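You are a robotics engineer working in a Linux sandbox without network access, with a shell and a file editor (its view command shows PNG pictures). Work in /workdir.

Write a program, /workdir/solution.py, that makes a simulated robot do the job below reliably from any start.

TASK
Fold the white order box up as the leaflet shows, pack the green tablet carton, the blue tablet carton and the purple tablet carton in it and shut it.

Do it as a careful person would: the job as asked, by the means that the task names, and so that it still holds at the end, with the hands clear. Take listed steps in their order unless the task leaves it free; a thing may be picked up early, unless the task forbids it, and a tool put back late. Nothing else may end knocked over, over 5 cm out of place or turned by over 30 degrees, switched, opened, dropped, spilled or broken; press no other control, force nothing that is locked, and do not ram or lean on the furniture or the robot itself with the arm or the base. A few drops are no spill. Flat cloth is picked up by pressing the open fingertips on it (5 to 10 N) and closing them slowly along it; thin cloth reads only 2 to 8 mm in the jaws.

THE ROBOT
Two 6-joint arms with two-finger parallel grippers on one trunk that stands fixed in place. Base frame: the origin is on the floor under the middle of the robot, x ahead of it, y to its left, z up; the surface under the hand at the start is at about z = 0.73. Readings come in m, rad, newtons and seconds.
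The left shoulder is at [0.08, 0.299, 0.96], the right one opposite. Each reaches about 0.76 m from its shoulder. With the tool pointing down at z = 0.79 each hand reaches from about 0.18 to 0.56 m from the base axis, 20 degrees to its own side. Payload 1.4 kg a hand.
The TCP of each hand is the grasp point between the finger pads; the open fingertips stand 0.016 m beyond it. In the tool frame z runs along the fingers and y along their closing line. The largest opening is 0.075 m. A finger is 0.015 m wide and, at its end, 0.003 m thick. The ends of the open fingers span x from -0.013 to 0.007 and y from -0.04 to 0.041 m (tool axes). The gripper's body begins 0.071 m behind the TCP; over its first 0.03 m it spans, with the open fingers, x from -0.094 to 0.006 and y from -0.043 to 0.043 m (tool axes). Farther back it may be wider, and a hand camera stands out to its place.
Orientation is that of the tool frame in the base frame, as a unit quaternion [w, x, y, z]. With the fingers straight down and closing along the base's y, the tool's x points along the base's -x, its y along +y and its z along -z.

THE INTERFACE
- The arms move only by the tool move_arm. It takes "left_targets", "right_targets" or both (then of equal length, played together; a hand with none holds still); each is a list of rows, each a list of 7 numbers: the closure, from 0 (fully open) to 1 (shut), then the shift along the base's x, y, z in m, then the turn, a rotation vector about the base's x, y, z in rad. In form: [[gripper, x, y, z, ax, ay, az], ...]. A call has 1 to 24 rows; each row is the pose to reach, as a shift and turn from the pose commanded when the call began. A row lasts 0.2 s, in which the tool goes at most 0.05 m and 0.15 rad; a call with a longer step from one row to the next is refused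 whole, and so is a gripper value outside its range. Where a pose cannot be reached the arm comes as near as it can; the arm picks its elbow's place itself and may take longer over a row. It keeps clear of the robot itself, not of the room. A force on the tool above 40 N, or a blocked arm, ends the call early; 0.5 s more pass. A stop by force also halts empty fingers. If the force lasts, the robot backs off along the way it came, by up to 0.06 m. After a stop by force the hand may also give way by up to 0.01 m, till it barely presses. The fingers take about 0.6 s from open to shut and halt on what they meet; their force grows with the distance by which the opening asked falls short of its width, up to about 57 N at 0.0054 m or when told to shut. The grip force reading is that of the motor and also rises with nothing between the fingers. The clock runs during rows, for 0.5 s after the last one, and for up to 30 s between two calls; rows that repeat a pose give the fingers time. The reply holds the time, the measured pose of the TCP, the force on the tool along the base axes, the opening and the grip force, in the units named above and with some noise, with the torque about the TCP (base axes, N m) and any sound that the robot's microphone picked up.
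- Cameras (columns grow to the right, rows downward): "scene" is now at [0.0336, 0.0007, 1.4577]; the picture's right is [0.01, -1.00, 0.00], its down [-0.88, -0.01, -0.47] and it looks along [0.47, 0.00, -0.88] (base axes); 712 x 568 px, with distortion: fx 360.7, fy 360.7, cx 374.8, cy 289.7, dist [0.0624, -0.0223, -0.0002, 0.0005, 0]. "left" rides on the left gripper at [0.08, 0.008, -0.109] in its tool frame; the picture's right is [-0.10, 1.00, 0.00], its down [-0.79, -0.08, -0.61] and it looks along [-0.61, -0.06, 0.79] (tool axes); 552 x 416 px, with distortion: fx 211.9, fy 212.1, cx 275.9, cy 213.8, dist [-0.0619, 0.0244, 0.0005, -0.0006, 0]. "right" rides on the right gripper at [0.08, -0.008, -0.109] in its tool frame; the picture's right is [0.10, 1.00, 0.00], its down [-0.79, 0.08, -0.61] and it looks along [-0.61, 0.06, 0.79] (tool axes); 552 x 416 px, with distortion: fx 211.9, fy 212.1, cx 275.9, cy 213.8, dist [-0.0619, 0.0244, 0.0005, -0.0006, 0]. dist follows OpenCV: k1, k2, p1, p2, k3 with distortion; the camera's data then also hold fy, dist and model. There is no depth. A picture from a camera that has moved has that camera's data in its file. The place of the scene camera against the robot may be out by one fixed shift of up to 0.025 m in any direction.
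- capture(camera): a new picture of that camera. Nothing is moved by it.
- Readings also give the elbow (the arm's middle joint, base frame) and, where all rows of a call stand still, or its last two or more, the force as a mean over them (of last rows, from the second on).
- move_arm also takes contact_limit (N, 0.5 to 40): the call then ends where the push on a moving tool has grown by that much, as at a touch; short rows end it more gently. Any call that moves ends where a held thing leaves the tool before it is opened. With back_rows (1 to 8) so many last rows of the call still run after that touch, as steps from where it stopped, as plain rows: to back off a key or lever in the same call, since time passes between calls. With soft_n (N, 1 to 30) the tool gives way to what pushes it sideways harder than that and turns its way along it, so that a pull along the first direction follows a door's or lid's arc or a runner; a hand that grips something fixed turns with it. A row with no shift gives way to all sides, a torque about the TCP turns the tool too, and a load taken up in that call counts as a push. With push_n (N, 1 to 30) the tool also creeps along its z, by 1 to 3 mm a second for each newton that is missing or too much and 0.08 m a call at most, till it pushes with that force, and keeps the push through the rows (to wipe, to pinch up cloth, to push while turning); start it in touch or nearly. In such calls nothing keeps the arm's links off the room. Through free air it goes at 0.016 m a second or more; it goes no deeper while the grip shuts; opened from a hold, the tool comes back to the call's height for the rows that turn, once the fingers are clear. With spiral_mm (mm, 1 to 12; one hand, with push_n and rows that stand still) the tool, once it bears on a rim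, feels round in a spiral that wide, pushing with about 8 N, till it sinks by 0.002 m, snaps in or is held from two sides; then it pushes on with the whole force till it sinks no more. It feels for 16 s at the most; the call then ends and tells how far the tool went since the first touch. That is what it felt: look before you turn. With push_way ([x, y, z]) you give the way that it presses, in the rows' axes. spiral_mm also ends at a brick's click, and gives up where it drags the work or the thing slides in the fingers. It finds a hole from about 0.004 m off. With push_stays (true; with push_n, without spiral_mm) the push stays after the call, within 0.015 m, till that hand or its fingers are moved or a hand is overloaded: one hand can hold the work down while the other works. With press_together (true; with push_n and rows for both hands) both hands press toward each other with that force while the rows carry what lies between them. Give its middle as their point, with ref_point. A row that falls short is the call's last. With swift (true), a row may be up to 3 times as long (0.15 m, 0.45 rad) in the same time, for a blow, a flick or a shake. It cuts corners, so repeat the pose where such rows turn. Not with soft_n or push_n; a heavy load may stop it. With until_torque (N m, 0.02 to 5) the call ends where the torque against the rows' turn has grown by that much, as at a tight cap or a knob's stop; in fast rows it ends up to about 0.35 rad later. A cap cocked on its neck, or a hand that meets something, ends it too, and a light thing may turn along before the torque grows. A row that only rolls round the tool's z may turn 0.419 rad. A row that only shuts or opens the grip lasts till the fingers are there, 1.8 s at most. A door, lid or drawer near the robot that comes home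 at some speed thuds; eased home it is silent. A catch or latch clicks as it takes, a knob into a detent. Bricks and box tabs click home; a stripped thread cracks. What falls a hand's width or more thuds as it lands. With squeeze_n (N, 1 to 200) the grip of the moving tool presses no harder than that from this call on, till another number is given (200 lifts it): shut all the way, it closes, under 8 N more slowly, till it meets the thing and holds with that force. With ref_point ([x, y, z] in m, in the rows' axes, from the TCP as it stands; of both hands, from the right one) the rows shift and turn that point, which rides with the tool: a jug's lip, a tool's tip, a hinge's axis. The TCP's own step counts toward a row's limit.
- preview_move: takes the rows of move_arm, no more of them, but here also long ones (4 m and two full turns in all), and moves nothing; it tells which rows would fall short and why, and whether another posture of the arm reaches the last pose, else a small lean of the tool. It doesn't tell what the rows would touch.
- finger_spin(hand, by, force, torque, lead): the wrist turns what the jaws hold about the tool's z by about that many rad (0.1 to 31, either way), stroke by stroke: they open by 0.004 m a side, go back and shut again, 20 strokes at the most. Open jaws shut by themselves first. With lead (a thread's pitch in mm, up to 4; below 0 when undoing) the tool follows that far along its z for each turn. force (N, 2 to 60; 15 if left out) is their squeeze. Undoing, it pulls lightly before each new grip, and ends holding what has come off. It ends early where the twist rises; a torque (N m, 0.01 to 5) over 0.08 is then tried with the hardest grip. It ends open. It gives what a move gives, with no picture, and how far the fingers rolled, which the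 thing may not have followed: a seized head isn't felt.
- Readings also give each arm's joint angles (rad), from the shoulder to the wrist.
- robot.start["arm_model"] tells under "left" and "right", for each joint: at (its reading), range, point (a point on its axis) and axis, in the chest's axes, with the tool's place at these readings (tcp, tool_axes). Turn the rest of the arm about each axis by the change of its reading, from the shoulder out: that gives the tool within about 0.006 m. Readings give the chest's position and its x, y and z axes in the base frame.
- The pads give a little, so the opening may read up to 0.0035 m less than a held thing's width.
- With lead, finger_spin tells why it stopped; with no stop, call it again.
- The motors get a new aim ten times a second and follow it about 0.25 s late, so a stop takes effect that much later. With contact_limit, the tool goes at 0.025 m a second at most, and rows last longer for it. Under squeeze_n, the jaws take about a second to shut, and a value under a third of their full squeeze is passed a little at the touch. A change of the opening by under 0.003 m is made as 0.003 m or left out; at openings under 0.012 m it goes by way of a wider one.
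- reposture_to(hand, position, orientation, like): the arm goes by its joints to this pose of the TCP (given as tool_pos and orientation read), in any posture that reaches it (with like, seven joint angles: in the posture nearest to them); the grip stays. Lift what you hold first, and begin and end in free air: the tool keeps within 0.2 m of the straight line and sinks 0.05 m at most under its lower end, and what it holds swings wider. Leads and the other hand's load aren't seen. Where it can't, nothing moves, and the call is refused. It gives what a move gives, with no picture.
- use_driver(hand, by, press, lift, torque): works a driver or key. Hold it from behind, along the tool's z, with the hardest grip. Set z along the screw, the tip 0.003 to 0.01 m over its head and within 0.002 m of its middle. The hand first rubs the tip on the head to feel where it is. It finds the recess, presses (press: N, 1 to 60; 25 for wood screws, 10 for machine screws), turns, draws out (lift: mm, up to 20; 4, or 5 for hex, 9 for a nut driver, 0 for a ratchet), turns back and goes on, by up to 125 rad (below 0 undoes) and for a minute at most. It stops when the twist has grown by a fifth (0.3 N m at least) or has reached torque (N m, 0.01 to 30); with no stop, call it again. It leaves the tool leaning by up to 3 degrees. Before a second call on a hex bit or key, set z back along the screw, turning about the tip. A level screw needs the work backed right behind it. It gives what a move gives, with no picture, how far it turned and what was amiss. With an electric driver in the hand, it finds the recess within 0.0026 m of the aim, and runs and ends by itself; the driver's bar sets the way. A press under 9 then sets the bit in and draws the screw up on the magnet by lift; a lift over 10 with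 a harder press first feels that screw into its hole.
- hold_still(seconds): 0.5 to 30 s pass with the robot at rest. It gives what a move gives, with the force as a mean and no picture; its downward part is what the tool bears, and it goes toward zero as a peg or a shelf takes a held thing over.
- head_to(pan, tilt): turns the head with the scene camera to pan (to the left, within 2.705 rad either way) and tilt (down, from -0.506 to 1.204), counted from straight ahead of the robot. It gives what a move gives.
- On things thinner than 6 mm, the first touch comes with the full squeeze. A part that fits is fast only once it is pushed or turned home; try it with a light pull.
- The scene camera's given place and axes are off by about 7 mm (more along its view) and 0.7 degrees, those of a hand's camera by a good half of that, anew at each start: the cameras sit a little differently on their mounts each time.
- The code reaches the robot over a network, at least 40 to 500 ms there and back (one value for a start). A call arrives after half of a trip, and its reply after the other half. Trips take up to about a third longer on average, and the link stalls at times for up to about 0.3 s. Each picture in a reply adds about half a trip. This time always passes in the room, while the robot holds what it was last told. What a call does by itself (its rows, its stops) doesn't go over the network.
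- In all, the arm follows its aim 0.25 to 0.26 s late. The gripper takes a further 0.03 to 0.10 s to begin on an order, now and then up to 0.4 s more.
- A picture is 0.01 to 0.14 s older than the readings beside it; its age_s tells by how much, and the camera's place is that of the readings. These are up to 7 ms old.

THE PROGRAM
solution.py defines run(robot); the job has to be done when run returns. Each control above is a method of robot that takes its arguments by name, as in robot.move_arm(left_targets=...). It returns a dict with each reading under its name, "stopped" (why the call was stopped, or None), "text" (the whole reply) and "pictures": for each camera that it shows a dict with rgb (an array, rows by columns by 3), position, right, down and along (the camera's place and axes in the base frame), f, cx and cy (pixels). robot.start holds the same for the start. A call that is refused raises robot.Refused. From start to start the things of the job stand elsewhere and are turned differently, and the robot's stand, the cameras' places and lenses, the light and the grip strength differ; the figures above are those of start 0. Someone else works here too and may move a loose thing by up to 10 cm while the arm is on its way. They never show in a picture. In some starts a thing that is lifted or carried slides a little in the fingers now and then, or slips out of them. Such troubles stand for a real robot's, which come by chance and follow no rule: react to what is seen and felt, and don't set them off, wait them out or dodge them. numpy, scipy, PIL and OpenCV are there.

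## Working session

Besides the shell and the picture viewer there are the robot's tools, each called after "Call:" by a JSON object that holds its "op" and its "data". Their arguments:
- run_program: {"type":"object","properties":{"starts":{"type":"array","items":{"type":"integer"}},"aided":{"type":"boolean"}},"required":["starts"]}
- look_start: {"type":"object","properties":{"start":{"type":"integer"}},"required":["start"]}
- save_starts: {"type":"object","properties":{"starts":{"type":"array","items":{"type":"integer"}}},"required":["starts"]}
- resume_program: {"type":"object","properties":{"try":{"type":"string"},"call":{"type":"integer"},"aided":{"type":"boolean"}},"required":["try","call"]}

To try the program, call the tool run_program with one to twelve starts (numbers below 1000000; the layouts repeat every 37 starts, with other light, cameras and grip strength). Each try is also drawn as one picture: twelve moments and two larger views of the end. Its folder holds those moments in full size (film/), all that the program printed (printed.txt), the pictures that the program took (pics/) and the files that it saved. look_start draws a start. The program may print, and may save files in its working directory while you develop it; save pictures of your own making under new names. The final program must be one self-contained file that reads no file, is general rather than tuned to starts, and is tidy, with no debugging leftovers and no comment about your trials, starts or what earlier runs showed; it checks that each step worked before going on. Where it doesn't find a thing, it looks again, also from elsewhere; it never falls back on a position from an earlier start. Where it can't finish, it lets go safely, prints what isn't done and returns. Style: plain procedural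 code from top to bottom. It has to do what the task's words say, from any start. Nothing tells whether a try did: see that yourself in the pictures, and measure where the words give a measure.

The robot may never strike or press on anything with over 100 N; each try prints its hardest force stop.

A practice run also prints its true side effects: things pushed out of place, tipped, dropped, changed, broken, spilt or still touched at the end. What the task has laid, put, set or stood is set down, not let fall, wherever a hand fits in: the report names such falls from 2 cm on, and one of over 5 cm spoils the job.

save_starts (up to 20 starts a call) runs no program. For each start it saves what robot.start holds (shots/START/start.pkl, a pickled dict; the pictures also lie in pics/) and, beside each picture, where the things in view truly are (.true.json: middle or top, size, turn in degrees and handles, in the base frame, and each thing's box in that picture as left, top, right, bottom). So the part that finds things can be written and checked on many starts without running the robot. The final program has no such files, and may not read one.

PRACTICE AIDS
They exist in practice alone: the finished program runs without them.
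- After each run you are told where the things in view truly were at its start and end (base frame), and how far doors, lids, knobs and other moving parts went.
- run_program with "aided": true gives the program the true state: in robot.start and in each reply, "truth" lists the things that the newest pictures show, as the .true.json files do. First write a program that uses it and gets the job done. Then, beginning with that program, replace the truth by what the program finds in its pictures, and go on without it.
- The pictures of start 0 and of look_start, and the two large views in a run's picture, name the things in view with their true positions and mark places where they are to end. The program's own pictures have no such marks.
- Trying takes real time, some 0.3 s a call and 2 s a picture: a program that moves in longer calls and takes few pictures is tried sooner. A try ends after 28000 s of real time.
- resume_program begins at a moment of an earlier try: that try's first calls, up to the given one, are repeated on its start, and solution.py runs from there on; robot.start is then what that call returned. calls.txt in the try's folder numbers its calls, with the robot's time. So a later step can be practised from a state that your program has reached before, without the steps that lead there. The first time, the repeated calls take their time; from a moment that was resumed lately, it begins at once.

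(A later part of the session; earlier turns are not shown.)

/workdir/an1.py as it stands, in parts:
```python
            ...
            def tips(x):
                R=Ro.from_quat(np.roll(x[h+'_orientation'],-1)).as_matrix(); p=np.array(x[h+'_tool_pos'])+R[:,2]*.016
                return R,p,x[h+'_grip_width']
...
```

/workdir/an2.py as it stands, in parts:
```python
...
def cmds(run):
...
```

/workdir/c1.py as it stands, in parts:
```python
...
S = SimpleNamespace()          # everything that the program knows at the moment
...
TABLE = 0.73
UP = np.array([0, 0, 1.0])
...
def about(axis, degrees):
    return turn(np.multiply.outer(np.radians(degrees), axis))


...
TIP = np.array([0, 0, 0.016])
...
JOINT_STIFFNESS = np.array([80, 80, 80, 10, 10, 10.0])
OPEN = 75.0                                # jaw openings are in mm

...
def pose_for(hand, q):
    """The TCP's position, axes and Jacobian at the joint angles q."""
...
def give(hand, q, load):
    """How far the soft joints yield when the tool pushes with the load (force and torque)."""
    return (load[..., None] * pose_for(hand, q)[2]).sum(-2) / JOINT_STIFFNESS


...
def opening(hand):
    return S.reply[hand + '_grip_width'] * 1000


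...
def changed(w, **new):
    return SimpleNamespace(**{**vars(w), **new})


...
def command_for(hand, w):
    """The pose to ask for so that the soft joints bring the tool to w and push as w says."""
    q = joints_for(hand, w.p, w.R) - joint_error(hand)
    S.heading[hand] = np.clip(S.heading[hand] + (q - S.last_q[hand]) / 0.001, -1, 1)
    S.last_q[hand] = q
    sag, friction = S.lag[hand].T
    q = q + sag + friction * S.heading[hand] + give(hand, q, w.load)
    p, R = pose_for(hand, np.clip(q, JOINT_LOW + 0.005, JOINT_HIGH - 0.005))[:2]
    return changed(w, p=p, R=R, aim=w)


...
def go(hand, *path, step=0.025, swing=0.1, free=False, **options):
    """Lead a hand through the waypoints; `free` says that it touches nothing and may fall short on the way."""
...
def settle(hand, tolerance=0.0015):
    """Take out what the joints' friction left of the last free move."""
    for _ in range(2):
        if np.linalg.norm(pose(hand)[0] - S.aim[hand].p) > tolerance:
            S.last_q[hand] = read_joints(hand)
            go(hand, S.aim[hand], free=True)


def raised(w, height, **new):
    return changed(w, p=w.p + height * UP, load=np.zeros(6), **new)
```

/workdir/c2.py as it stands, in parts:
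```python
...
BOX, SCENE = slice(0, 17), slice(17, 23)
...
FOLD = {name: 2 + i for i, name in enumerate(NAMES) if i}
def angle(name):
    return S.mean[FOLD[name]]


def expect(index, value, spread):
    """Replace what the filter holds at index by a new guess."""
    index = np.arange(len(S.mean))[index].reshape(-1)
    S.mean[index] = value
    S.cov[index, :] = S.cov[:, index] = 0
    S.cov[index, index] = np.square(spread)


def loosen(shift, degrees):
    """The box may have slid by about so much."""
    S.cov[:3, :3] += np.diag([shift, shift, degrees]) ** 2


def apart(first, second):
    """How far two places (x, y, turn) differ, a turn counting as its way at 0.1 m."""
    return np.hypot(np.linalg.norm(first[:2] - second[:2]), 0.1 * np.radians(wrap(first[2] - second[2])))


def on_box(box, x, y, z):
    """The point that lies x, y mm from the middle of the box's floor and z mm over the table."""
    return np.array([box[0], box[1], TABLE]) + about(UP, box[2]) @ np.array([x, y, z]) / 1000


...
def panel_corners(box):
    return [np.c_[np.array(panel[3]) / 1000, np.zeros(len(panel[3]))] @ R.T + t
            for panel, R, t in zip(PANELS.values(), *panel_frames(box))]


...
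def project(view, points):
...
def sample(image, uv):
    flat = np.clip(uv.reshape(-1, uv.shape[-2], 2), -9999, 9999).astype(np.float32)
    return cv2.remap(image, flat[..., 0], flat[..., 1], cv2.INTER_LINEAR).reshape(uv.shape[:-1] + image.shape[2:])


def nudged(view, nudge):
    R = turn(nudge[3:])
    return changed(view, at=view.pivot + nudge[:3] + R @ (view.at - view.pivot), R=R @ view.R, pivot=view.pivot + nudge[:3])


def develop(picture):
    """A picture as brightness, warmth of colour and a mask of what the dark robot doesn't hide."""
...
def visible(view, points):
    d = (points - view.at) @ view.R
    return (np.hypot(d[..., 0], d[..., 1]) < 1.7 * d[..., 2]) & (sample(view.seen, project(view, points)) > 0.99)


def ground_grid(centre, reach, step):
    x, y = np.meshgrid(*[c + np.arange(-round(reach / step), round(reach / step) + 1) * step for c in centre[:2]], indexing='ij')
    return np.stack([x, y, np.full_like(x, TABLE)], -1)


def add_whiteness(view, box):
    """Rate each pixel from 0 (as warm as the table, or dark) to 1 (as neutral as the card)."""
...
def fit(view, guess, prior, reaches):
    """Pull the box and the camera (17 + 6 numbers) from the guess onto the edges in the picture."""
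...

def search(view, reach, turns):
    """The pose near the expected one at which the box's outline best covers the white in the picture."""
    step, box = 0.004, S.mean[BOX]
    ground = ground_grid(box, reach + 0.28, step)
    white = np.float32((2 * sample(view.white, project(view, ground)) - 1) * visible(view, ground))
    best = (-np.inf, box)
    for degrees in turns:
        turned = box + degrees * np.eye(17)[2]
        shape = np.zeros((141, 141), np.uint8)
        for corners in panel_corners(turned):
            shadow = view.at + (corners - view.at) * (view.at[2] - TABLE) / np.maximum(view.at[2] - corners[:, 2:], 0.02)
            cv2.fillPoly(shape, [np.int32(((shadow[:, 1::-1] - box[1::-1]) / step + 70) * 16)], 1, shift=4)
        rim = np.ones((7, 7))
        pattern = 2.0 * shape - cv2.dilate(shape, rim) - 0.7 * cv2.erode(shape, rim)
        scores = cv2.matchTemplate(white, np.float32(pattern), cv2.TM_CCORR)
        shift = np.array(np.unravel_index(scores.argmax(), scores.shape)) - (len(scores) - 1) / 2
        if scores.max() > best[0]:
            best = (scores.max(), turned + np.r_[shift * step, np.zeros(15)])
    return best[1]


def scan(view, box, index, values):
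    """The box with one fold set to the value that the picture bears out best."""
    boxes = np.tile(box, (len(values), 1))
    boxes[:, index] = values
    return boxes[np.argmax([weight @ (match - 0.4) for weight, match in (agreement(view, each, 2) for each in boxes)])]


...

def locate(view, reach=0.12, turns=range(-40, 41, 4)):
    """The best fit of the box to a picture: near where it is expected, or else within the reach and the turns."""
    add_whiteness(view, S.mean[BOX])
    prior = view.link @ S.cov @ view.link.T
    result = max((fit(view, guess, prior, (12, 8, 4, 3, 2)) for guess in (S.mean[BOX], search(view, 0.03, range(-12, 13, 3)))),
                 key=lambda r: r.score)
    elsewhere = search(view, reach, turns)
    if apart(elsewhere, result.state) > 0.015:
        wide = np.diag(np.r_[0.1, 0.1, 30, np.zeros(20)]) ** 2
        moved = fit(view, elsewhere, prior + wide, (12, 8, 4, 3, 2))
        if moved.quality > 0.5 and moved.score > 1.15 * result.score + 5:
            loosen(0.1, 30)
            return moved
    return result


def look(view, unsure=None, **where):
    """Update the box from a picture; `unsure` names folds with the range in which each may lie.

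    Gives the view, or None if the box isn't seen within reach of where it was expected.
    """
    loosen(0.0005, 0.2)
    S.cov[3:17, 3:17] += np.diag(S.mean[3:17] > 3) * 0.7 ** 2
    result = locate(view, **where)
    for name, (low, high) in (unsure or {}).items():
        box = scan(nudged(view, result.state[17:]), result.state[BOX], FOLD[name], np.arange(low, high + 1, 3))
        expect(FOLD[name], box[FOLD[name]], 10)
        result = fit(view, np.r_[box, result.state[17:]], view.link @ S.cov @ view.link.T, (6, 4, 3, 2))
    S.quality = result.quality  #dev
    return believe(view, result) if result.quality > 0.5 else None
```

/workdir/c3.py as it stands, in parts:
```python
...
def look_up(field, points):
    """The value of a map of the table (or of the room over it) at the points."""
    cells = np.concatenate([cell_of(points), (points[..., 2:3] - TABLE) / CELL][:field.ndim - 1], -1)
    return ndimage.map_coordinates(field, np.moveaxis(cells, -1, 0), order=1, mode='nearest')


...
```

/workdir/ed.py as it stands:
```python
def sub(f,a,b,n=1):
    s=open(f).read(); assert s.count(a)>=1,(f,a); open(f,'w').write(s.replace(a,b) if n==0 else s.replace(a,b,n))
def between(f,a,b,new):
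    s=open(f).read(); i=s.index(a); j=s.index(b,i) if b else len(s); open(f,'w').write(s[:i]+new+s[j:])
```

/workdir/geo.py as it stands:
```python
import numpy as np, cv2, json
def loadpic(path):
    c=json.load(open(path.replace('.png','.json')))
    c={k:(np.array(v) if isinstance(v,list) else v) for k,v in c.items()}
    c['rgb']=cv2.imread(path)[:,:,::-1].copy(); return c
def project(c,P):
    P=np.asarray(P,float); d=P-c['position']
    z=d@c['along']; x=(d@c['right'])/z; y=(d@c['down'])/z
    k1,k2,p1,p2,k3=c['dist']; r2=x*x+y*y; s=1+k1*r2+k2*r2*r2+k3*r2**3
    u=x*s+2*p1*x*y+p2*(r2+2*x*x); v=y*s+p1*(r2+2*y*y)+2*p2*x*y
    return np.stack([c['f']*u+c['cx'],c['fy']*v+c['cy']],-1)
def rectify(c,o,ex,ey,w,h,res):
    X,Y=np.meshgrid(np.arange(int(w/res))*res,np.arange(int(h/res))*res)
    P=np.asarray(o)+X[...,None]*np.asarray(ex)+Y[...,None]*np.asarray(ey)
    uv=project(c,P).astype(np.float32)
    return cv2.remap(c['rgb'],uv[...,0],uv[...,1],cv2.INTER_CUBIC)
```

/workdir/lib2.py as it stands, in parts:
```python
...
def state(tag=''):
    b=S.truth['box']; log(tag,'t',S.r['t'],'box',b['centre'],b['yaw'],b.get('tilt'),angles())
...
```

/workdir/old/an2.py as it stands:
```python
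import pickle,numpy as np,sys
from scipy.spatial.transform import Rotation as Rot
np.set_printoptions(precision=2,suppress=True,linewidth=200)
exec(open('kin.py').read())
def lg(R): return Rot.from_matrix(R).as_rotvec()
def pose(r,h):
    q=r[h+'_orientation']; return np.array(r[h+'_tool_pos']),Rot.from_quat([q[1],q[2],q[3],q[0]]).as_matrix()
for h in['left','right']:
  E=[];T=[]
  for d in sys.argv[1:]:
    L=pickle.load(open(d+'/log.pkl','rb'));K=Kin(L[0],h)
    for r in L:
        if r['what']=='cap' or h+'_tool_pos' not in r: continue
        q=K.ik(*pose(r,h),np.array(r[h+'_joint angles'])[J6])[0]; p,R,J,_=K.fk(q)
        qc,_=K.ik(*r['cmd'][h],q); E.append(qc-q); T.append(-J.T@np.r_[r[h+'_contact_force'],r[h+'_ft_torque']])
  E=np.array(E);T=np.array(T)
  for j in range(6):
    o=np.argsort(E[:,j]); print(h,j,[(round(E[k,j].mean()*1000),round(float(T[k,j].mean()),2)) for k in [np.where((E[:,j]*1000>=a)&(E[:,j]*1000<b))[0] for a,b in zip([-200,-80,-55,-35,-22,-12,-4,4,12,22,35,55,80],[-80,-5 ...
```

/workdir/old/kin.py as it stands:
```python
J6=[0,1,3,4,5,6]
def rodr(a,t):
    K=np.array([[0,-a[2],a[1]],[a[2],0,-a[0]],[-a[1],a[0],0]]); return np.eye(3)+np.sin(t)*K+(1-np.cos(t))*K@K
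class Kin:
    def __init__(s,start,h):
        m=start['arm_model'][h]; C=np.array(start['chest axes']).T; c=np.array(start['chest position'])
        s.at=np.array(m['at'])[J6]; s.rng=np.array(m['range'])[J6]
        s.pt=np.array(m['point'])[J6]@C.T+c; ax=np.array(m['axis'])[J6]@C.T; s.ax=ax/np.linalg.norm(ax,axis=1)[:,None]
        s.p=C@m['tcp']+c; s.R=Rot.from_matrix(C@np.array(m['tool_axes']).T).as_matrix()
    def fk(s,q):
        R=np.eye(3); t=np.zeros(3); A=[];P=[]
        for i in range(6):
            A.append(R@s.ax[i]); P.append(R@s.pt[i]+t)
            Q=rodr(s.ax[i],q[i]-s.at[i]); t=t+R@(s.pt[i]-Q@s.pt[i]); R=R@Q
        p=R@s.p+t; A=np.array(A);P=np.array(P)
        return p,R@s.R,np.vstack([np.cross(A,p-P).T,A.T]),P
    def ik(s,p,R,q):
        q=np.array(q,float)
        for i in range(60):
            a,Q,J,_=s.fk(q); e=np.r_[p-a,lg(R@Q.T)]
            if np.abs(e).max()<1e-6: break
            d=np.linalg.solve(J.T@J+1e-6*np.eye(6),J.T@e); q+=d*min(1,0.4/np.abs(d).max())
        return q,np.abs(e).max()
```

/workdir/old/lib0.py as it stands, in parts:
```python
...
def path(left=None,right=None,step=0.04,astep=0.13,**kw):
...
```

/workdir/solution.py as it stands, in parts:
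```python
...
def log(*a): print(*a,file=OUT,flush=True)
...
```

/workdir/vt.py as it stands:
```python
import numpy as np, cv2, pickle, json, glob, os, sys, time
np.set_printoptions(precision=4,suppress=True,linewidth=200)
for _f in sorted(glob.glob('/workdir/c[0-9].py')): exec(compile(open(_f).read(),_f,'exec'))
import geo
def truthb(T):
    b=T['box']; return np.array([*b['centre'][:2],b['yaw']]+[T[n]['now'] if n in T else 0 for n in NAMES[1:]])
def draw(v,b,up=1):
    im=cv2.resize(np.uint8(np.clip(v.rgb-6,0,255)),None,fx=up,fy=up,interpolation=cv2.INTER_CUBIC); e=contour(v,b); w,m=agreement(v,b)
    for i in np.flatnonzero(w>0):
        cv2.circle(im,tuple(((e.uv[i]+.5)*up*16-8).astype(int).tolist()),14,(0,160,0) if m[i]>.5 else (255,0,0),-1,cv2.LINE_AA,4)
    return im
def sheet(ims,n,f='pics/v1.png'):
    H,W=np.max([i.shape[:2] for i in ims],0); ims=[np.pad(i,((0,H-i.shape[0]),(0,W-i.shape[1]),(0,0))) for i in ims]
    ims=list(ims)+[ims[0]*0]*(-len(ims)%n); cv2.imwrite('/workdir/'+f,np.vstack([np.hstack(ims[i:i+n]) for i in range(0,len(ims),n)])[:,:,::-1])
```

```bash
cd /workdir && cat >> vt.py <<'E'
def looks(run):
    """yield (entry, loader) for each logged look; loader() sets S and gives the view"""
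    L=pickle.load(open(f'/workdir/runs/{run}/log.pkl','rb')); fs=sorted(glob.glob(f'/workdir/runs/{run}/pics/*.png'),key=lambda f:int(os.path.basename(f).split('_')[0]))
    caps=[e for e in L if e['what']=='capture']; fs=fs[len(fs)-len(caps):]; k=-1; snap=None; out=[]
    for e in L:
        if e['what']=='capture': k+=1
        if e['what']=='mark': snap=e['snap']
        if e['what'] in('look','carton'):
            def load(e=e,k=k,snap=snap):
                import zlib
                if snap: d=pickle.loads(zlib.decompress(snap)); d['room']=np.float32(d['room']); vars(S).update(d)
                else: S.room,S.footing=np.ones((2,2,2)),np.ones((2,2))
                v=develop({**caps[k]['pic'],'rgb':cv2.imread(fs[k])[:,:,::-1]})
                if e['what']=='look': S.mean,S.cov=e['pre'][0].copy(),e['pre'][1].copy(); return changed(v,**e['view0'])
                S.mean[BOX]=e['box']; return changed(v,**e['view'])
            out.append((e,load))
    return out
E
rm -f pics/v1.png; python3 - <<'E'
from vt import *
ims=[]
for e,load in looks('066_start20'):
    if e['what']=='look' and e['call'] in (570,579,583):
        v=load(); r=locate(v,**e['k']); T=truthb(e['truth']); print(e['call'],S.mean[:3],r.state[:3],T[:3],round(r.quality,2),v.levels, np.sqrt(np.diag(S.cov))[:3])
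        ims+=[draw(nudged(v,r.state[17:]),r.state[BOX]),np.uint8(v.white*255)[...,None].repeat(3,2)]
        if e['call']>570:
            g=T.copy(); g[:3]+=e['pre'][0][:3]*0; r=fit(v,T,v.link@S.cov@v.link.T+np.diag(np.r_[.1,.1,30,np.zeros(20)])**2,(12,8,4,3,2)); print(' from truth',r.state[:3],r.quality)
sheet([cv2.resize(i,(552,416)) for i in ims[::2]+ims[1::2]],3)
E
```

```text
570 [   0.4396    0.2513 -194.1073] [   0.432     0.2563 -197.1137] [  0.429   0.256 163.   ] 0.62 (np.float32(0.10947876), np.float32(-0.08884177)) [0.0063 0.0064 2.0599]
579 [   0.432     0.2564 -197.0616] [   0.4357    0.2591 -197.8303] [  0.423   0.265 156.   ] 0.32 (np.float32(0.11010789), np.float32(-0.07492134)) [0.0063 0.0064 2.0592]
 from truth [  0.4232   0.2672 155.482 ] 0.595262004359777
583 [   0.4       0.     -197.0616] [   0.3842   -0.0295 -219.0172] [  0.423   0.265 156.   ] 0.24 (np.float32(0.08222725), np.float32(-0.06963817)) [  0.3   0.3 180. ]
 from truth [  0.4246   0.2642 156.0553] 0.6962463171471083
```

View /workdir/pics/v1.png

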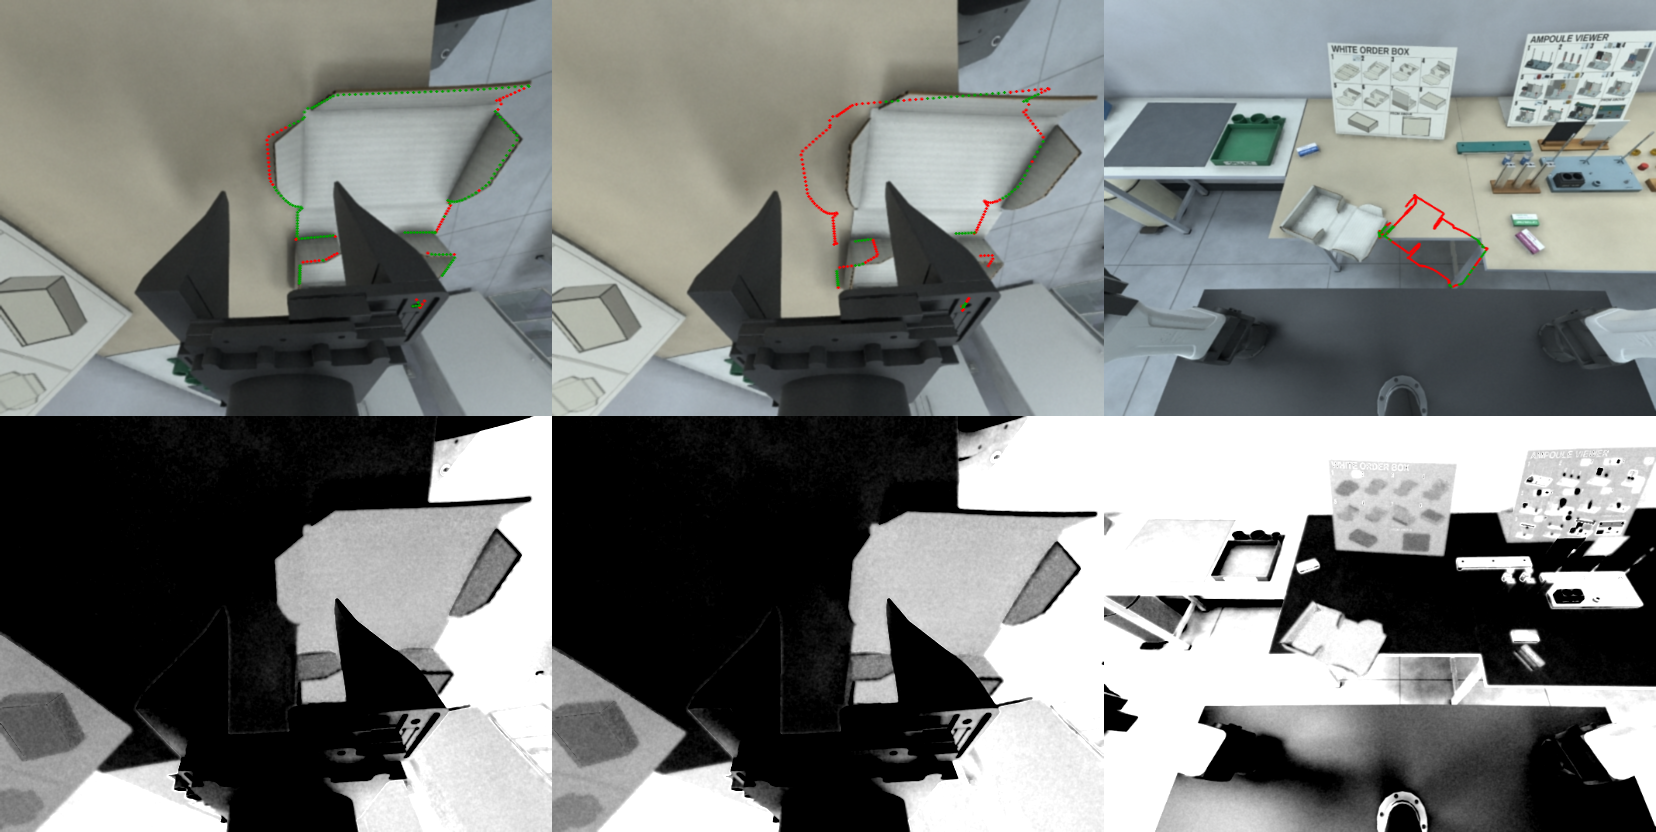

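```bash
cd /workdir && rm -f pics/v1.png; ls runs/066_start11/pics | grep png | tail -14 | tr '\n' ' '; python3 - <<'E'
from vt import *
from an2 import cmds
fs=sorted(glob.glob('runs/066_start11/pics/*scene.png'),key=lambda f:int(os.path.basename(f).split('_')[0]))[-9:-1]
sheet([cv2.resize(cv2.imread(f)[200:400,200:465,::-1],None,fx=1.65,fy=1.65,interpolation=cv2.INTER_CUBIC) for f in fs],4)
for run,a in (('066_start11',652),('066_start15',610),('066_start9',613)):
  print(run); ls=[e for e,_ in looks(run) if e['call']<=a]; S.mean=ls[-1]['post'] 
  for x in cmds(run):
    if a<x[0]<a+26:
        e=x[6]; S.reply=e; h=x[1]; p,R=pose(h); tip=(p+R@TIP-on_box(S.mean,0,0,0))@about(UP,S.mean[2])*1000
        print(x[0],h[0],'tip',tip.round(),'w',round(opening(h)),'F',(np.array(e[h+'_contact_force'])@about(UP,S.mean[2])).round(),(x[2] or '')[:50])
E
```

```text
686_left.png 692_right.png 698_left.png 708_left.png 712_scene.png 717_scene.png 719_scene.png 721_scene.png 723_scene.png 725_scene.png 727_scene.png 732_scene.png 738_right.png 739_scene.png 066_start11
653 l tip [  1. 192. 108.] w 70 F [-1.  0.  1.] 
654 l tip [  1. 139.  78.] w 70 F [0. 1. 1.] 
655 l tip [ -1.   5. 118.] w 44 F [-1.  2.  2.] 
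657 r tip [-14.  -7.  20.] w 0 F [ 0. -1.  5.] 
658 r tip [-26. -54.  37.] w 0 F [-2. -2.  1.] 
659 r tip [-27. -65.  -2.] w 0 F [-0. -0. 11.] 
660 l tip [  2. -23.  90.] w 68 F [-2.  1.  3.] 
662 l tip [ -0. -14.  74.] w 63 F [-1. -1.  3.] 
664 l tip [-5.  2. 64.] w 59 F [-2.  2.  2.] 
666 l tip [-7. 11. 57.] w 55 F [-2.  2.  3.] 
668 l tip [-7. 13. 55.] w 55 F [-2.  0.  4.] 
670 l tip [-7. 12. 54.] w 55 F [-2.  1.  6.] 
672 l tip [-5. -4. 55.] w 75 F [ 2.  2. 12.] 
673 r tip [-31. -79.  59.] w 0 F [ 2.  1. -2.] 
674 l tip [-5. -4. 52.] w 75 F [-0.  3. 17.] 
677 l tip [  5. -28. 122.] w 75 F [ 0.  0. -1.] 
066_start15
611 r tip [  6. 199. 100.] w 70 F [-1. -0.  1.] 
612 r tip [ -1. 145.  79.] w 70 F [-1.  1.  0.] 
613 r tip [  1.   1. 119.] w 44 F [0. 1. 4.] 
615 l tip [  9. -12.  21.] w 0 F [-0. -2.  3.] 
616 l tip [ 21. -51.  52.] w 0 F [ 2. -1.  1.] 
617 l tip [ 19. -53.  40.] w 0 F [ 1.  1. 15.] 
618 r tip [  3. -22.  83.] w 68 F [2. 0. 3.] 
620 r tip [  2. -18.  68.] w 63 F [ 1. -1.  3.] 
622 r tip [  3. -17.  68.] w 59 F [ 2. -1.  6.] 
624 r tip [  3. -20.  64.] w 54 F [ 2. -2.  8.] 
626 r tip [  3. -19.  52.] w 54 F [ 2. -3.  5.] 
628 r tip [  3. -20.  45.] w 54 F [ 2. -4.  6.] 
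630 r tip [  4. -18.  51.] w 75 F [-1.  2.  5.] 
631 l tip [ 15. -79.  74.] w 0 F [-2.  2. -0.] 
632 r tip [  5. -22.  51.] w 75 F [ 0.  3. 16.] 
635 r tip [  1. -33. 126.] w 75 F [ 1. -0. -1.] 
066_start9
614 r tip [  6. 193. 102.] w 70 F [0. 0. 1.] 
615 r tip [  1. 140.  76.] w 70 F [-0.  0.  1.] 
616 r tip [  6.  -2. 119.] w 44 F [2. 2. 3.] 
618 l tip [  5. -13.  20.] w 0 F [-1. -0.  0.] 
619 l tip [ 21. -55.  47.] w 0 F [ 2. -0.  1.] 
620 l tip [ 19. -54.  39.] w 0 F [-0.  0. 14.] 
621 r tip [  4. -22.  86.] w 68 F [2. 2. 4.] 
623 r tip [  4. -20.  75.] w 64 F [ 2. -0.  4.] 
625 r tip [  4. -16.  69.] w 58 F [ 1. -2.  3.] 
627 r tip [  4. -17.  61.] w 55 F [ 2. -4.  3.] 
629 r tip [  4. -18.  56.] w 55 F [ 1. -4.  4.] 
631 r tip [  4. -19.  50.] w 55 F [ 1. -4.  4.] 
633 r tip [  5. -18.  53.] w 75 F [-2.  3. 11.] 
634 l tip [ 14. -82.  76.] w 0 F [ 0.  1. -1.] 
635 r tip [  6. -18.  52.] w 75 F [-1.  2. 18.] 
638 r tip [  3. -30. 123.] w 75 F [-0. -0. -0.] 
```

View /workdir/pics/v1.png

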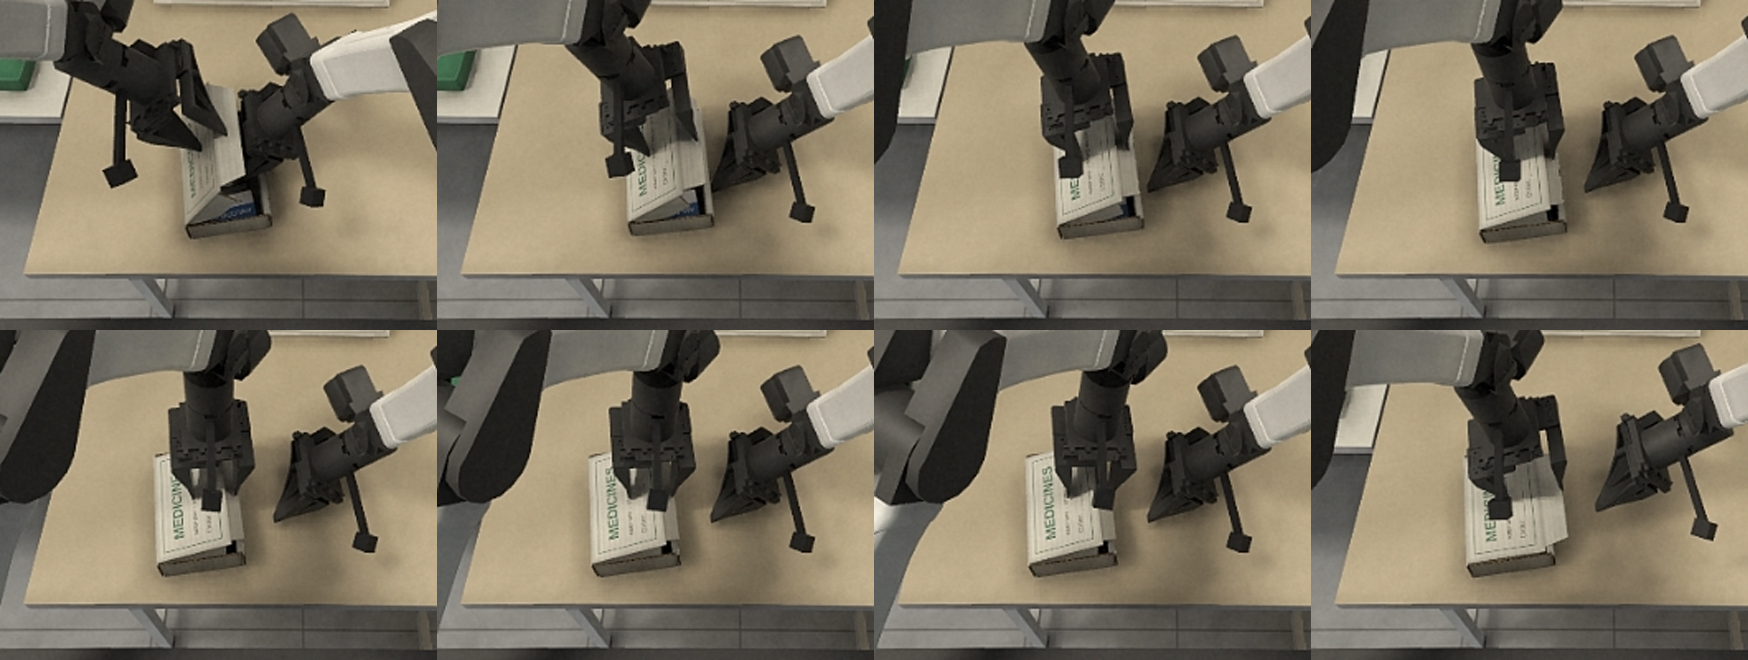

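```bash
cd /workdir && python3 - <<'E'
from vt import *
from an2 import cmds
run='066_start14'
ls=looks(run)
for a,b in ((241,250),(257,266),(179,188)):
  S.mean=[e for e,_ in ls if e['call']<=a][-1]['post']; print('est',S.mean[3:5].round())
  for x in cmds(run):
    if a-3<x[0]<b:
        e=x[6]; S.reply=e; h=x[1]; p,R=pose(h); tips=[(p+R@TIP+s*R[:,1]*opening(h)/2000-on_box(S.mean,0,0,0))@about(UP,S.mean[2])*1000 for s in(1,-1)]
        print(x[0],h[0],'tips',*[t.round() for t in tips],'Fz',round(e[h+'_contact_force'][2]),[e['tr'][k] for k in('right side','left side','right front ear','right back ear','left front ear')],(x[2] or '')[:50])
for run in ('066_start1','066_start3','066_start9','066_start15','063_start2'):
  ls=looks(run); o=cmds(run); print(run)
  a=[e for e,_ in ls if e['a'] and e['a'][0] and 'back wall' in e['a'][0]][0]; S.mean=a['post']; a=a['call']
  for x in o:
    if a+4<x[0]<a+21:
        e=x[6]; S.reply=e; h=x[1]; p,R=pose(h); tips=sorted([tuple(((p+R@TIP+s*R[:,1]*opening(h)/2000-on_box(S.mean,0,0,0))@about(UP,S.mean[2])*1000).round().astype(int)[1:].tolist()) for s in(1,-1)])
        print(h[0],*tips[:1+(opening(h)>5)],end=' | ')
  print()
E
```

```text
est [87. 84.]
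239 r tips [30. 83. 49.] [104.  93.  58.] Fz -1 [86, 88, -11, -11, 83] 
242 r tips [30. 80.  3.] [104.  90.  11.] Fz 7 [86, 88, -11, -11, 83] 
243 r tips [29. 81.  1.] [103.  90.   8.] Fz 21 [86, 88, -11, -11, 83] 
244 r tips [30. 83.  2.] [82. 93.  7.] Fz 14 [90, 88, -11, 9, 83] 
245 r tips [35. 82.  1.] [70. 89.  3.] Fz 17 [94, 87, -11, 32, 83] 
246 r tips [38. 82.  1.] [63. 77.  3.] Fz 17 [91, 87, -11, 63, 83] 
247 r tips [40. 80.  1.] [61. 61.  4.] Fz 18 [92, 87, -11, 100, 83] 
248 r tips [41. 79.  2.] [66. 42.  6.] Fz 12 [76, 87, -11, 128, 82] 
249 r tips [40. 81.  2.] [71. 32.  7.] Fz 11 [62, 87, -11, 157, 82] 
est [71. 85.]
255 r tips [111. -99.  55.] [ 37. -88.  52.] Fz 1 [70, 87, -9, 89, 82] 
258 r tips [120. -92.  14.] [ 46. -82.   7.] Fz 4 [32, 87, -2, 89, 82] 
259 r tips [115. -93.   7.] [ 41. -82.  -0.] Fz 16 [16, 87, -1, 89, 82] 
260 r tips [ 94. -92.   5.] [ 43. -83.  -0.] Fz 12 [43, 87, -4, 89, 82] 
261 r tips [ 79. -92.   1.] [ 44. -85.  -1.] Fz 14 [44, 87, -4, 89, 82] 
262 r tips [ 69. -78.   1.] [ 45. -83.  -1.] Fz 14 [44, 87, -4, 89, 82] 
263 r tips [ 68. -62.   1.] [ 47. -81.  -0.] Fz 14 [44, 87, -4, 89, 82] 
264 r tips [ 71. -43.   2.] [ 46. -81.  -0.] Fz 14 [45, 87, -4, 89, 82] 
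265 r tips [ 76. -33.   3.] [ 46. -82.   0.] Fz 14 [45, 87, -4, 89, 82] 
est [83. 89.]
177 r tips [-22. -87.  49.] [-97. -96.  56.] Fz 0 [87, 87, -11, -11, -11] 
180 r tips [-26. -83.   4.] [-100.  -92.   10.] Fz 0 [86, 84, -11, -11, -10] 
181 r tips [-27. -81.   0.] [-101.  -91.    7.] Fz 20 [86, 84, -11, -11, -10] 
182 r tips [-29. -82.   1.] [-82. -91.   6.] Fz 12 [86, 92, -11, -11, 10] 
183 r tips [-35. -86.   0.] [-70. -92.   3.] Fz 19 [86, 96, -11, -11, 22] 
184 r tips [-40. -84.   1.] [-63. -79.   3.] Fz 18 [86, 92, -11, -11, 52] 
185 r tips [-40. -81.   1.] [-63. -62.   4.] Fz 18 [86, 92, -11, -11, 55] 
186 r tips [-40. -82.   1.] [-67. -46.   6.] Fz 17 [86, 90, -11, -11, 90] 
187 r tips [-39. -82.   1.] [-72. -35.   7.] Fz 17 [86, 73, -11, -11, 94] 
066_start1
l (-12, 20) | l (-53, 52) | l (-54, 39) | r (-55, 104) (8, 77) | r (-57, 98) (8, 75) | r (-59, 92) (6, 70) | r (-64, 78) (3, 64) | r (-66, 73) (3, 64) | r (-67, 70) (-2, 67) | r (-68, 87) (3, 63) | 
066_start3
r (-9, 21) | r (-53, 50) | r (-52, 41) | l (-57, 105) (7, 78) | l (-59, 98) (6, 74) | l (-61, 91) (4, 70) | l (-66, 78) (2, 64) | l (-67, 73) (2, 64) | l (-69, 69) (-3, 65) | l (-67, 86) (4, 62) | 
066_start9
l (-13, 20) | l (-55, 47) | l (-54, 39) | r (-54, 99) (9, 74) | r (-51, 83) (11, 68) | r (-45, 73) (13, 65) | r (-44, 61) (10, 60) | r (-46, 54) (9, 57) | r (-47, 47) (8, 54) | r (-54, 63) (18, 43) | 
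066_start15
l (-12, 21) | l (-51, 52) | l (-53, 40) | r (-54, 95) (10, 71) | r (-49, 74) (13, 61) | r (-46, 72) (12, 64) | r (-47, 64) (7, 63) | r (-46, 50) (8, 54) | r (-47, 41) (7, 49) | r (-54, 61) (19, 42) | 
063_start2
r (-11, 20) | r (-53, 50) | r (-53, 39) | l (-55, 104) (7, 79) | l (-52, 86) (9, 71) | l (-45, 75) (13, 67) | l (-44, 64) (11, 63) | l (-45, 60) (10, 63) | l (-46, 52) (9, 59) | l (-53, 62) (19, 43) | 
```

```bash
cd /workdir && rm -f pics/v1.png; python3 - <<'E'
from vt import *
ims=[]
for e,load in looks('066_start8'):
    if e['what']=='carton' and e['call']>40 and e['a'][0]=='purple':
        v=load(); print(e['call'],v.camera,round(e['q'],2),e['a'][1:],v.at.round(2)); im=np.uint8(np.clip(v.rgb,0,255)); uv=project(v,np.array([[.098,-.489,.747]]))[0]
        cv2.circle(im,tuple(int(np.clip(x,-999,9999)) for x in uv),25,(255,0,0),1); ims.append(cv2.resize(im,(500,380)))
sheet([ims[0]]+ims[-3:],2)
E
```

```text
46 scene 0.46 (array([0.4, 0. , 0. ]), 0.6) [ 0.03 -0.01  1.44]
49 left 0.41 (array([0.4, 0. , 0. ]), 0.6) [0.09 0.42 1.09]
52 left 0.44 (array([0.4, 0. , 0. ]), 0.6) [0.18 0.35 1.09]
55 left 0.41 (array([0.4, 0. , 0. ]), 0.6) [0.18 0.24 1.09]
59 right 0.41 (array([0.4, 0. , 0. ]), 0.6) [ 0.09 -0.43  1.09]
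62 right 0.46 (array([0.4, 0. , 0. ]), 0.6) [ 0.18 -0.36  1.1 ]
65 right 0.55 (array([0.4, 0. , 0. ]), 0.6) [ 0.18 -0.24  1.09]
```

View /workdir/pics/v1.png

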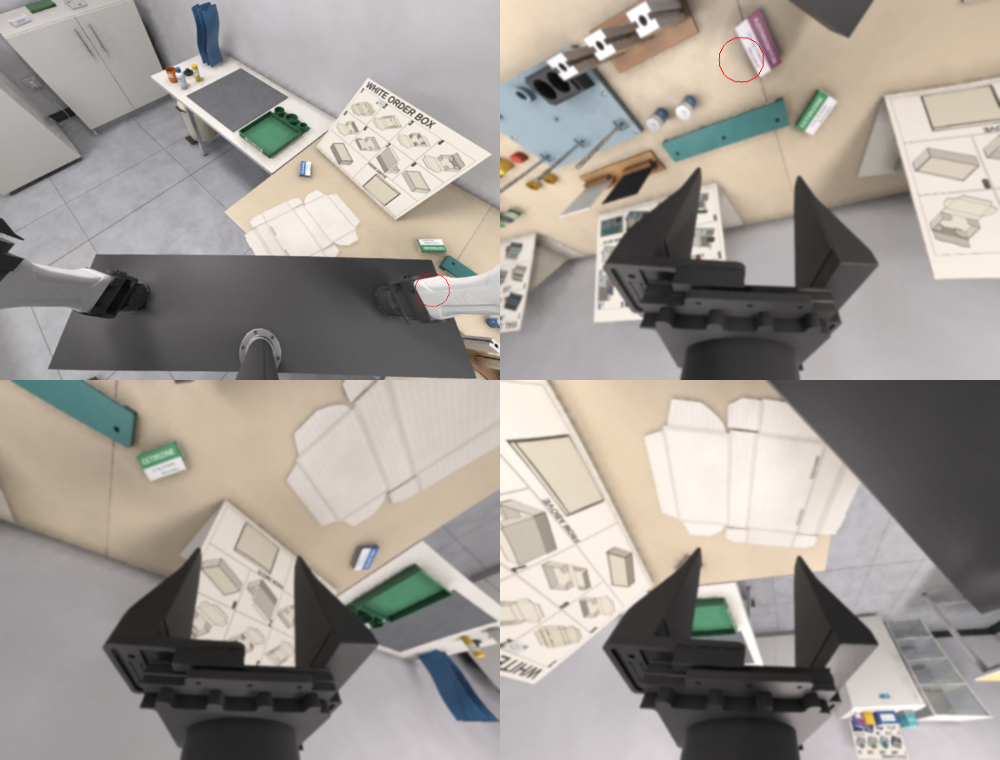

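```bash
cd /workdir && mkdir -p old/v066 && cp c?.py dev.py old/v066/ && python3 - <<'E'
from ed import *
# --- c1: cap the lead of the command, ease in
sub('c1.py','''    q = q + sag + friction * S.heading[hand] + give(hand, q, w.load)
''','''    lead = give(hand, q, w.load)
    lead *= FARTHEST_LEAD / max(np.linalg.norm(pose_for(hand, q)[2][:3] @ lead), FARTHEST_LEAD)
    q = q + sag + friction * S.heading[hand] + lead
''')
sub('c1.py','''OPEN = 75.0 ''','''FARTHEST_LEAD = 0.095                      # an arm that stays farther behind its command counts as blocked
OPEN = 75.0 ''')
sub('c1.py','''def raised(w, height, **new):
    return changed(w, p=w.p + height * UP, load=np.zeros(6), **new)
''','''def raised(w, height, **new):
    return changed(w, p=w.p + height * UP, load=np.zeros(6), **new)


def come_down(hand, *path):
    """A free move that ends close over something: the last stretch is slow, so that a touch is soft."""
    go(hand, *path[:-1], raised(path[-1], 0.016), free=True)
    settle(hand, 0.004)
    go(hand, path[-1], step=0.007, free=True)
''')
# --- c2: search with several candidates
between('c2.py','def search(view','def scan(view','''def search(view, reach, turns):
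    """The poses near the expected one at which the box's outline covers the white on the table, the best first."""
    step, box = 0.004, S.mean[BOX]
    ground = ground_grid(box, reach + 0.28, step)
    footing = look_up(S.footing, ground)
    white = np.float32((2 * sample(view.white, project(view, ground)) - 1) * visible(view, ground))
    white[(footing < 0) & (white > 0)] = 0
    found = []
    for degrees in turns:
        turned = box + degrees * np.eye(17)[2]
        shape = np.zeros((141, 141), np.uint8)
        for corners in panel_corners(turned):
            shadow = view.at + (corners - view.at) * (view.at[2] - TABLE) / np.maximum(view.at[2] - corners[:, 2:], 0.02)
            cv2.fillPoly(shape, [np.int32(((shadow[:, 1::-1] - box[1::-1]) / step + 70) * 16)], 1, shift=4)
        rim = np.ones((7, 7))
        pattern = 2.0 * shape - cv2.dilate(shape, rim) - 0.7 * cv2.erode(shape, rim)
        scores = cv2.matchTemplate(white, np.float32(pattern), cv2.TM_CCORR)
        shift = np.array(np.unravel_index(scores.argmax(), scores.shape)) - (len(scores) - 1) / 2
        found.append((scores.max(), turned + np.r_[shift * step, np.zeros(15)]))
    poses = []
    for _, guess in sorted(found, key=lambda each: -each[0]):
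        if all(apart(guess, each) > 0.02 for each in poses):
            poses.append(guess)
    return poses


''')
between('c2.py','def locate(view','    S.quality = result','''def refit(view, guess, prior, unsure):
    """Fit the box from a guess, trying each fold in `unsure` all through its range."""
    result = fit(view, guess, prior, (12, 8, 4, 3, 2))
    for name, (low, high) in unsure.items():
        box = scan(nudged(view, result.state[17:]), result.state[BOX], FOLD[name], np.arange(low, high + 1, 3))
        result = fit(view, np.r_[box, result.state[17:]], prior, (6, 4, 3, 2))
    return result


def look(view, unsure=None, reach=0.12, turns=range(-40, 41, 4)):
    """Update the box from a picture; `unsure` names folds with the range in which each may lie.

    Gives the view, or None if the box isn't seen within the reach and the turns of where it was expected.
    """
    unsure = unsure or {}
    loosen(0.0005, 0.2)
    S.cov[3:17, 3:17] += np.diag(S.mean[3:17] > 3) * 0.7 ** 2
    for name in unsure:
        expect(FOLD[name], angle(name), 30)
    add_whiteness(view, S.mean[BOX])
    prior = view.link @ S.cov @ view.link.T
    result = max((refit(view, guess, prior, unsure) for guess in (S.mean[BOX], search(view, 0.03, range(-12, 13, 3))[0])),
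                 key=lambda each: each.score)
    wide, doubtful = np.diag(np.r_[0.1, 0.1, 30, np.zeros(20)]) ** 2, result.quality < 0.6
    others = [refit(view, guess, prior + wide, unsure) for guess in search(view, reach, turns)[:4 if doubtful else 1]
              if doubtful or apart(guess, result.state) > 0.015]
    moved = max(others or [result], key=lambda each: each.score)
    if moved.quality > 0.54 and moved.score > 1.15 * max(result.score, 0) + 5:
        loosen(0.1, 30)
        result = moved
''')
E
grep -n "def look_up" -A4 c3.py; tail -22 c2.py; cat ed.py; cat mk.py
```

```text
88:def look_up(field, points):
89-    """The value of a map of the table (or of the room over it) at the points."""
90-    cells = np.concatenate([cell_of(points), (points[..., 2:3] - TABLE) / CELL][:field.ndim - 1], -1)
91-    return ndimage.map_coordinates(field, np.moveaxis(cells, -1, 0), order=1, mode='nearest')
92-

    Gives the view, or None if the box isn't seen within the reach and the turns of where it was expected.
    """
    unsure = unsure or {}
    loosen(0.0005, 0.2)
    S.cov[3:17, 3:17] += np.diag(S.mean[3:17] > 3) * 0.7 ** 2
    for name in unsure:
        expect(FOLD[name], angle(name), 30)
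    add_whiteness(view, S.mean[BOX])
    prior = view.link @ S.cov @ view.link.T
    result = max((refit(view, guess, prior, unsure) for guess in (S.mean[BOX], search(view, 0.03, range(-12, 13, 3))[0])),
                 key=lambda each: each.score)
    wide, doubtful = np.diag(np.r_[0.1, 0.1, 30, np.zeros(20)]) ** 2, result.quality < 0.6
    others = [refit(view, guess, prior + wide, unsure) for guess in search(view, reach, turns)[:4 if doubtful else 1]
              if doubtful or apart(guess, result.state) > 0.015]
    moved = max(others or [result], key=lambda each: each.score)
    if moved.quality > 0.54 and moved.score > 1.15 * max(result.score, 0) + 5:
        loosen(0.1, 30)
        result = moved
    S.quality = result.quality  #dev
    return believe(view, result) if result.quality > 0.5 else None

def sub(f,a,b,n=1):
    s=open(f).read(); assert s.count(a)>=1,(f,a); open(f,'w').write(s.replace(a,b) if n==0 else s.replace(a,b,n))
def between(f,a,b,new):
    s=open(f).read(); i=s.index(a); j=s.index(b,i) if b else len(s); open(f,'w').write(s[:i]+new+s[j:])
import os,sys,pickle,py_compile,glob
# mk.py UNTIL SIMT [try stage]... -> builds solution.py (dev); embeds the states at those marks (picked by robot time) and prints the call numbers
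s=''.join(open(f).read() for f in sorted(glob.glob('c[0-9].py'))+['dev.py']+os.environ.get('X','').split()).replace('UNTIL=99; SIMT=2400',f'UNTIL={sys.argv[1]}; SIMT={sys.argv[2]}')
R={}
for t,st in zip(sys.argv[3::2],sys.argv[4::2]):
    d=glob.glob('runs/'+t)[0]; m=[r for r in pickle.load(open(d+'/log.pkl','rb')) if r['what']=='mark' and str(r['tag'])==st][-1]
    R[m['t']]=(m['snap'],m['call'],m['truth'],m['tag']); print('resume',d,'call',m['call'],'t',m['t'])
if R: s=s.replace('#RES','RESUME='+repr(R))
open('solution.py','w').write(s); py_compile.compile('solution.py',doraise=True)
```

```bash
cd /workdir && cat > rg.py <<'E'
# regression of look() on logged looks:  rg.py 'glob' [stride]
from vt import *
from multiprocessing import Pool
cv2.setNumThreads(1)
def one(run):
    out=[]
    for i,(e,load) in enumerate(looks(run)):
        if e['what']!='look' or 'box' not in e['truth'] or (i%STRIDE and e['q']>.62): continue
        if run=='066_start20' and e['call']>590: continue
        v=load(); v.camera,cam='scene',v.camera; t=time.time(); k=dict(e['k'])
        if k: k['reach']=.36
        r=look(v,*e['a'],**k); T=truthb(e['truth']); un=list(e['a'][0]) if e['a'] and e['a'][0] else []
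        out.append(dict(run=run,call=e['call'],cam=cam,q0=e['q'],q=S.quality,d0=apart(e['post'],T),d=apart(S.mean,T),diff=apart(S.mean,e['post']),t=time.time()-t,
            un=[(n,round(T[FOLD[n]]),round(e['post'][FOLD[n]]),round(S.mean[FOLD[n]])) for n in un]))
    return out
STRIDE=int(sys.argv[2]) if len(sys.argv)>2 else 1
if __name__=='__main__':
    runs=[os.path.basename(r) for g in sys.argv[1].split() for r in sorted(glob.glob('runs/'+g))]
    R=sum(Pool(2).map(one,runs,1),[]); pickle.dump(R,open('/tmp/rg.pkl','wb'))
    print(len(R),'looks, mean time',round(np.mean([r['t'] for r in R]),2),'max',round(max(r['t'] for r in R),1))
    for r in R:
        if r['diff']>.004 or r['q']<.52 or any(abs(a-c)>12 and abs(a-c)>abs(a-b)+3 for _,a,b,c in r['un']): print(r['run'],r['call'],r['cam'][0],'q %.2f>%.2f'%(r['q0'],r['q']),'d %d>%d'%(r['d0']*1000,r['d']*1000),r['un'])
    U=np.array([u[1:] for r in R for u in r['un'] if r['q']>.5]); print('fold err old',np.abs(U[:,1]-U[:,0]).mean().round(2),'new',np.abs(U[:,2]-U[:,0]).mean().round(2),'>10:',(abs(U[:,1]-U[:,0])>10).sum(),(abs(U[:,2]-U[:,0])>10).sum(),len(U))
E
export OMP_NUM_THREADS=1 OPENBLAS_NUM_THREADS=1; timeout 570 python3 rg.py '066_start*' 3
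```

```text
219 looks, mean time 0.48 max 1.6
066_start1 712 l q 0.54>0.49 d 160>77 []
066_start11 197 r q 0.22>0.66 d 76>8 [('left front ear', 16, 3, 22)]
066_start14 191 r q 0.22>0.73 d 82>8 [('left front ear', 50, 3, 51)]
066_start14 759 r q 0.52>0.52 d 7>7 []
066_start14 763 l q 0.34>0.41 d 28>28 []
066_start14 776 r q 0.43>0.43 d 8>8 [('front wall', 53, 54, 52)]
066_start14 790 r q 0.44>0.44 d 8>8 [('front wall', 52, 51, 50)]
066_start14 804 r q 0.44>0.42 d 9>9 [('front wall', 52, 51, 49)]
066_start14 820 l q 0.44>0.59 d 2>11 []
066_start14 833 r q 0.43>0.43 d 11>11 [('front wall', 49, 57, 49)]
066_start14 847 r q 0.45>0.45 d 10>10 [('front wall', 48, 51, 51)]
066_start14 861 r q 0.42>0.43 d 9>9 [('front wall', 48, 51, 49)]
066_start14 875 r q 0.44>0.44 d 9>9 [('front wall', 48, 48, 47)]
066_start14 899 r q 0.36>0.35 d 12>12 [('front wall', 47, 48, 47)]
066_start14 913 r q 0.43>0.42 d 9>9 [('front wall', 47, 48, 49)]
066_start14 927 r q 0.44>0.44 d 9>9 [('front wall', 47, 48, 49)]
066_start14 941 r q 0.45>0.45 d 8>8 [('front wall', 47, 45, 46)]
066_start15 379 r q 0.86>0.85 d 2>2 [('lid flap', 0, -11, -16)]
066_start20 579 l q 0.37>0.70 d 17>2 [('left lid wing', 56, 105, 59)]
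066_start20 583 s q 0.24>0.70 d 266>1 []
066_start20 586 l q 0.00>0.00 d 266>266 []
066_start20 589 l q 0.22>0.79 d 266>6 []
066_start3 583 r q 0.44>0.57 d 4>4 []
066_start9 197 r q 0.51>0.73 d 7>4 [('left front ear', 70, 104, 70)]
066_start9 241 r q 0.23>0.18 d 57>57 [('right front ear', 8, 0, 0)]
fold err old 3.69 new 1.95 >10: 5 1 77
```

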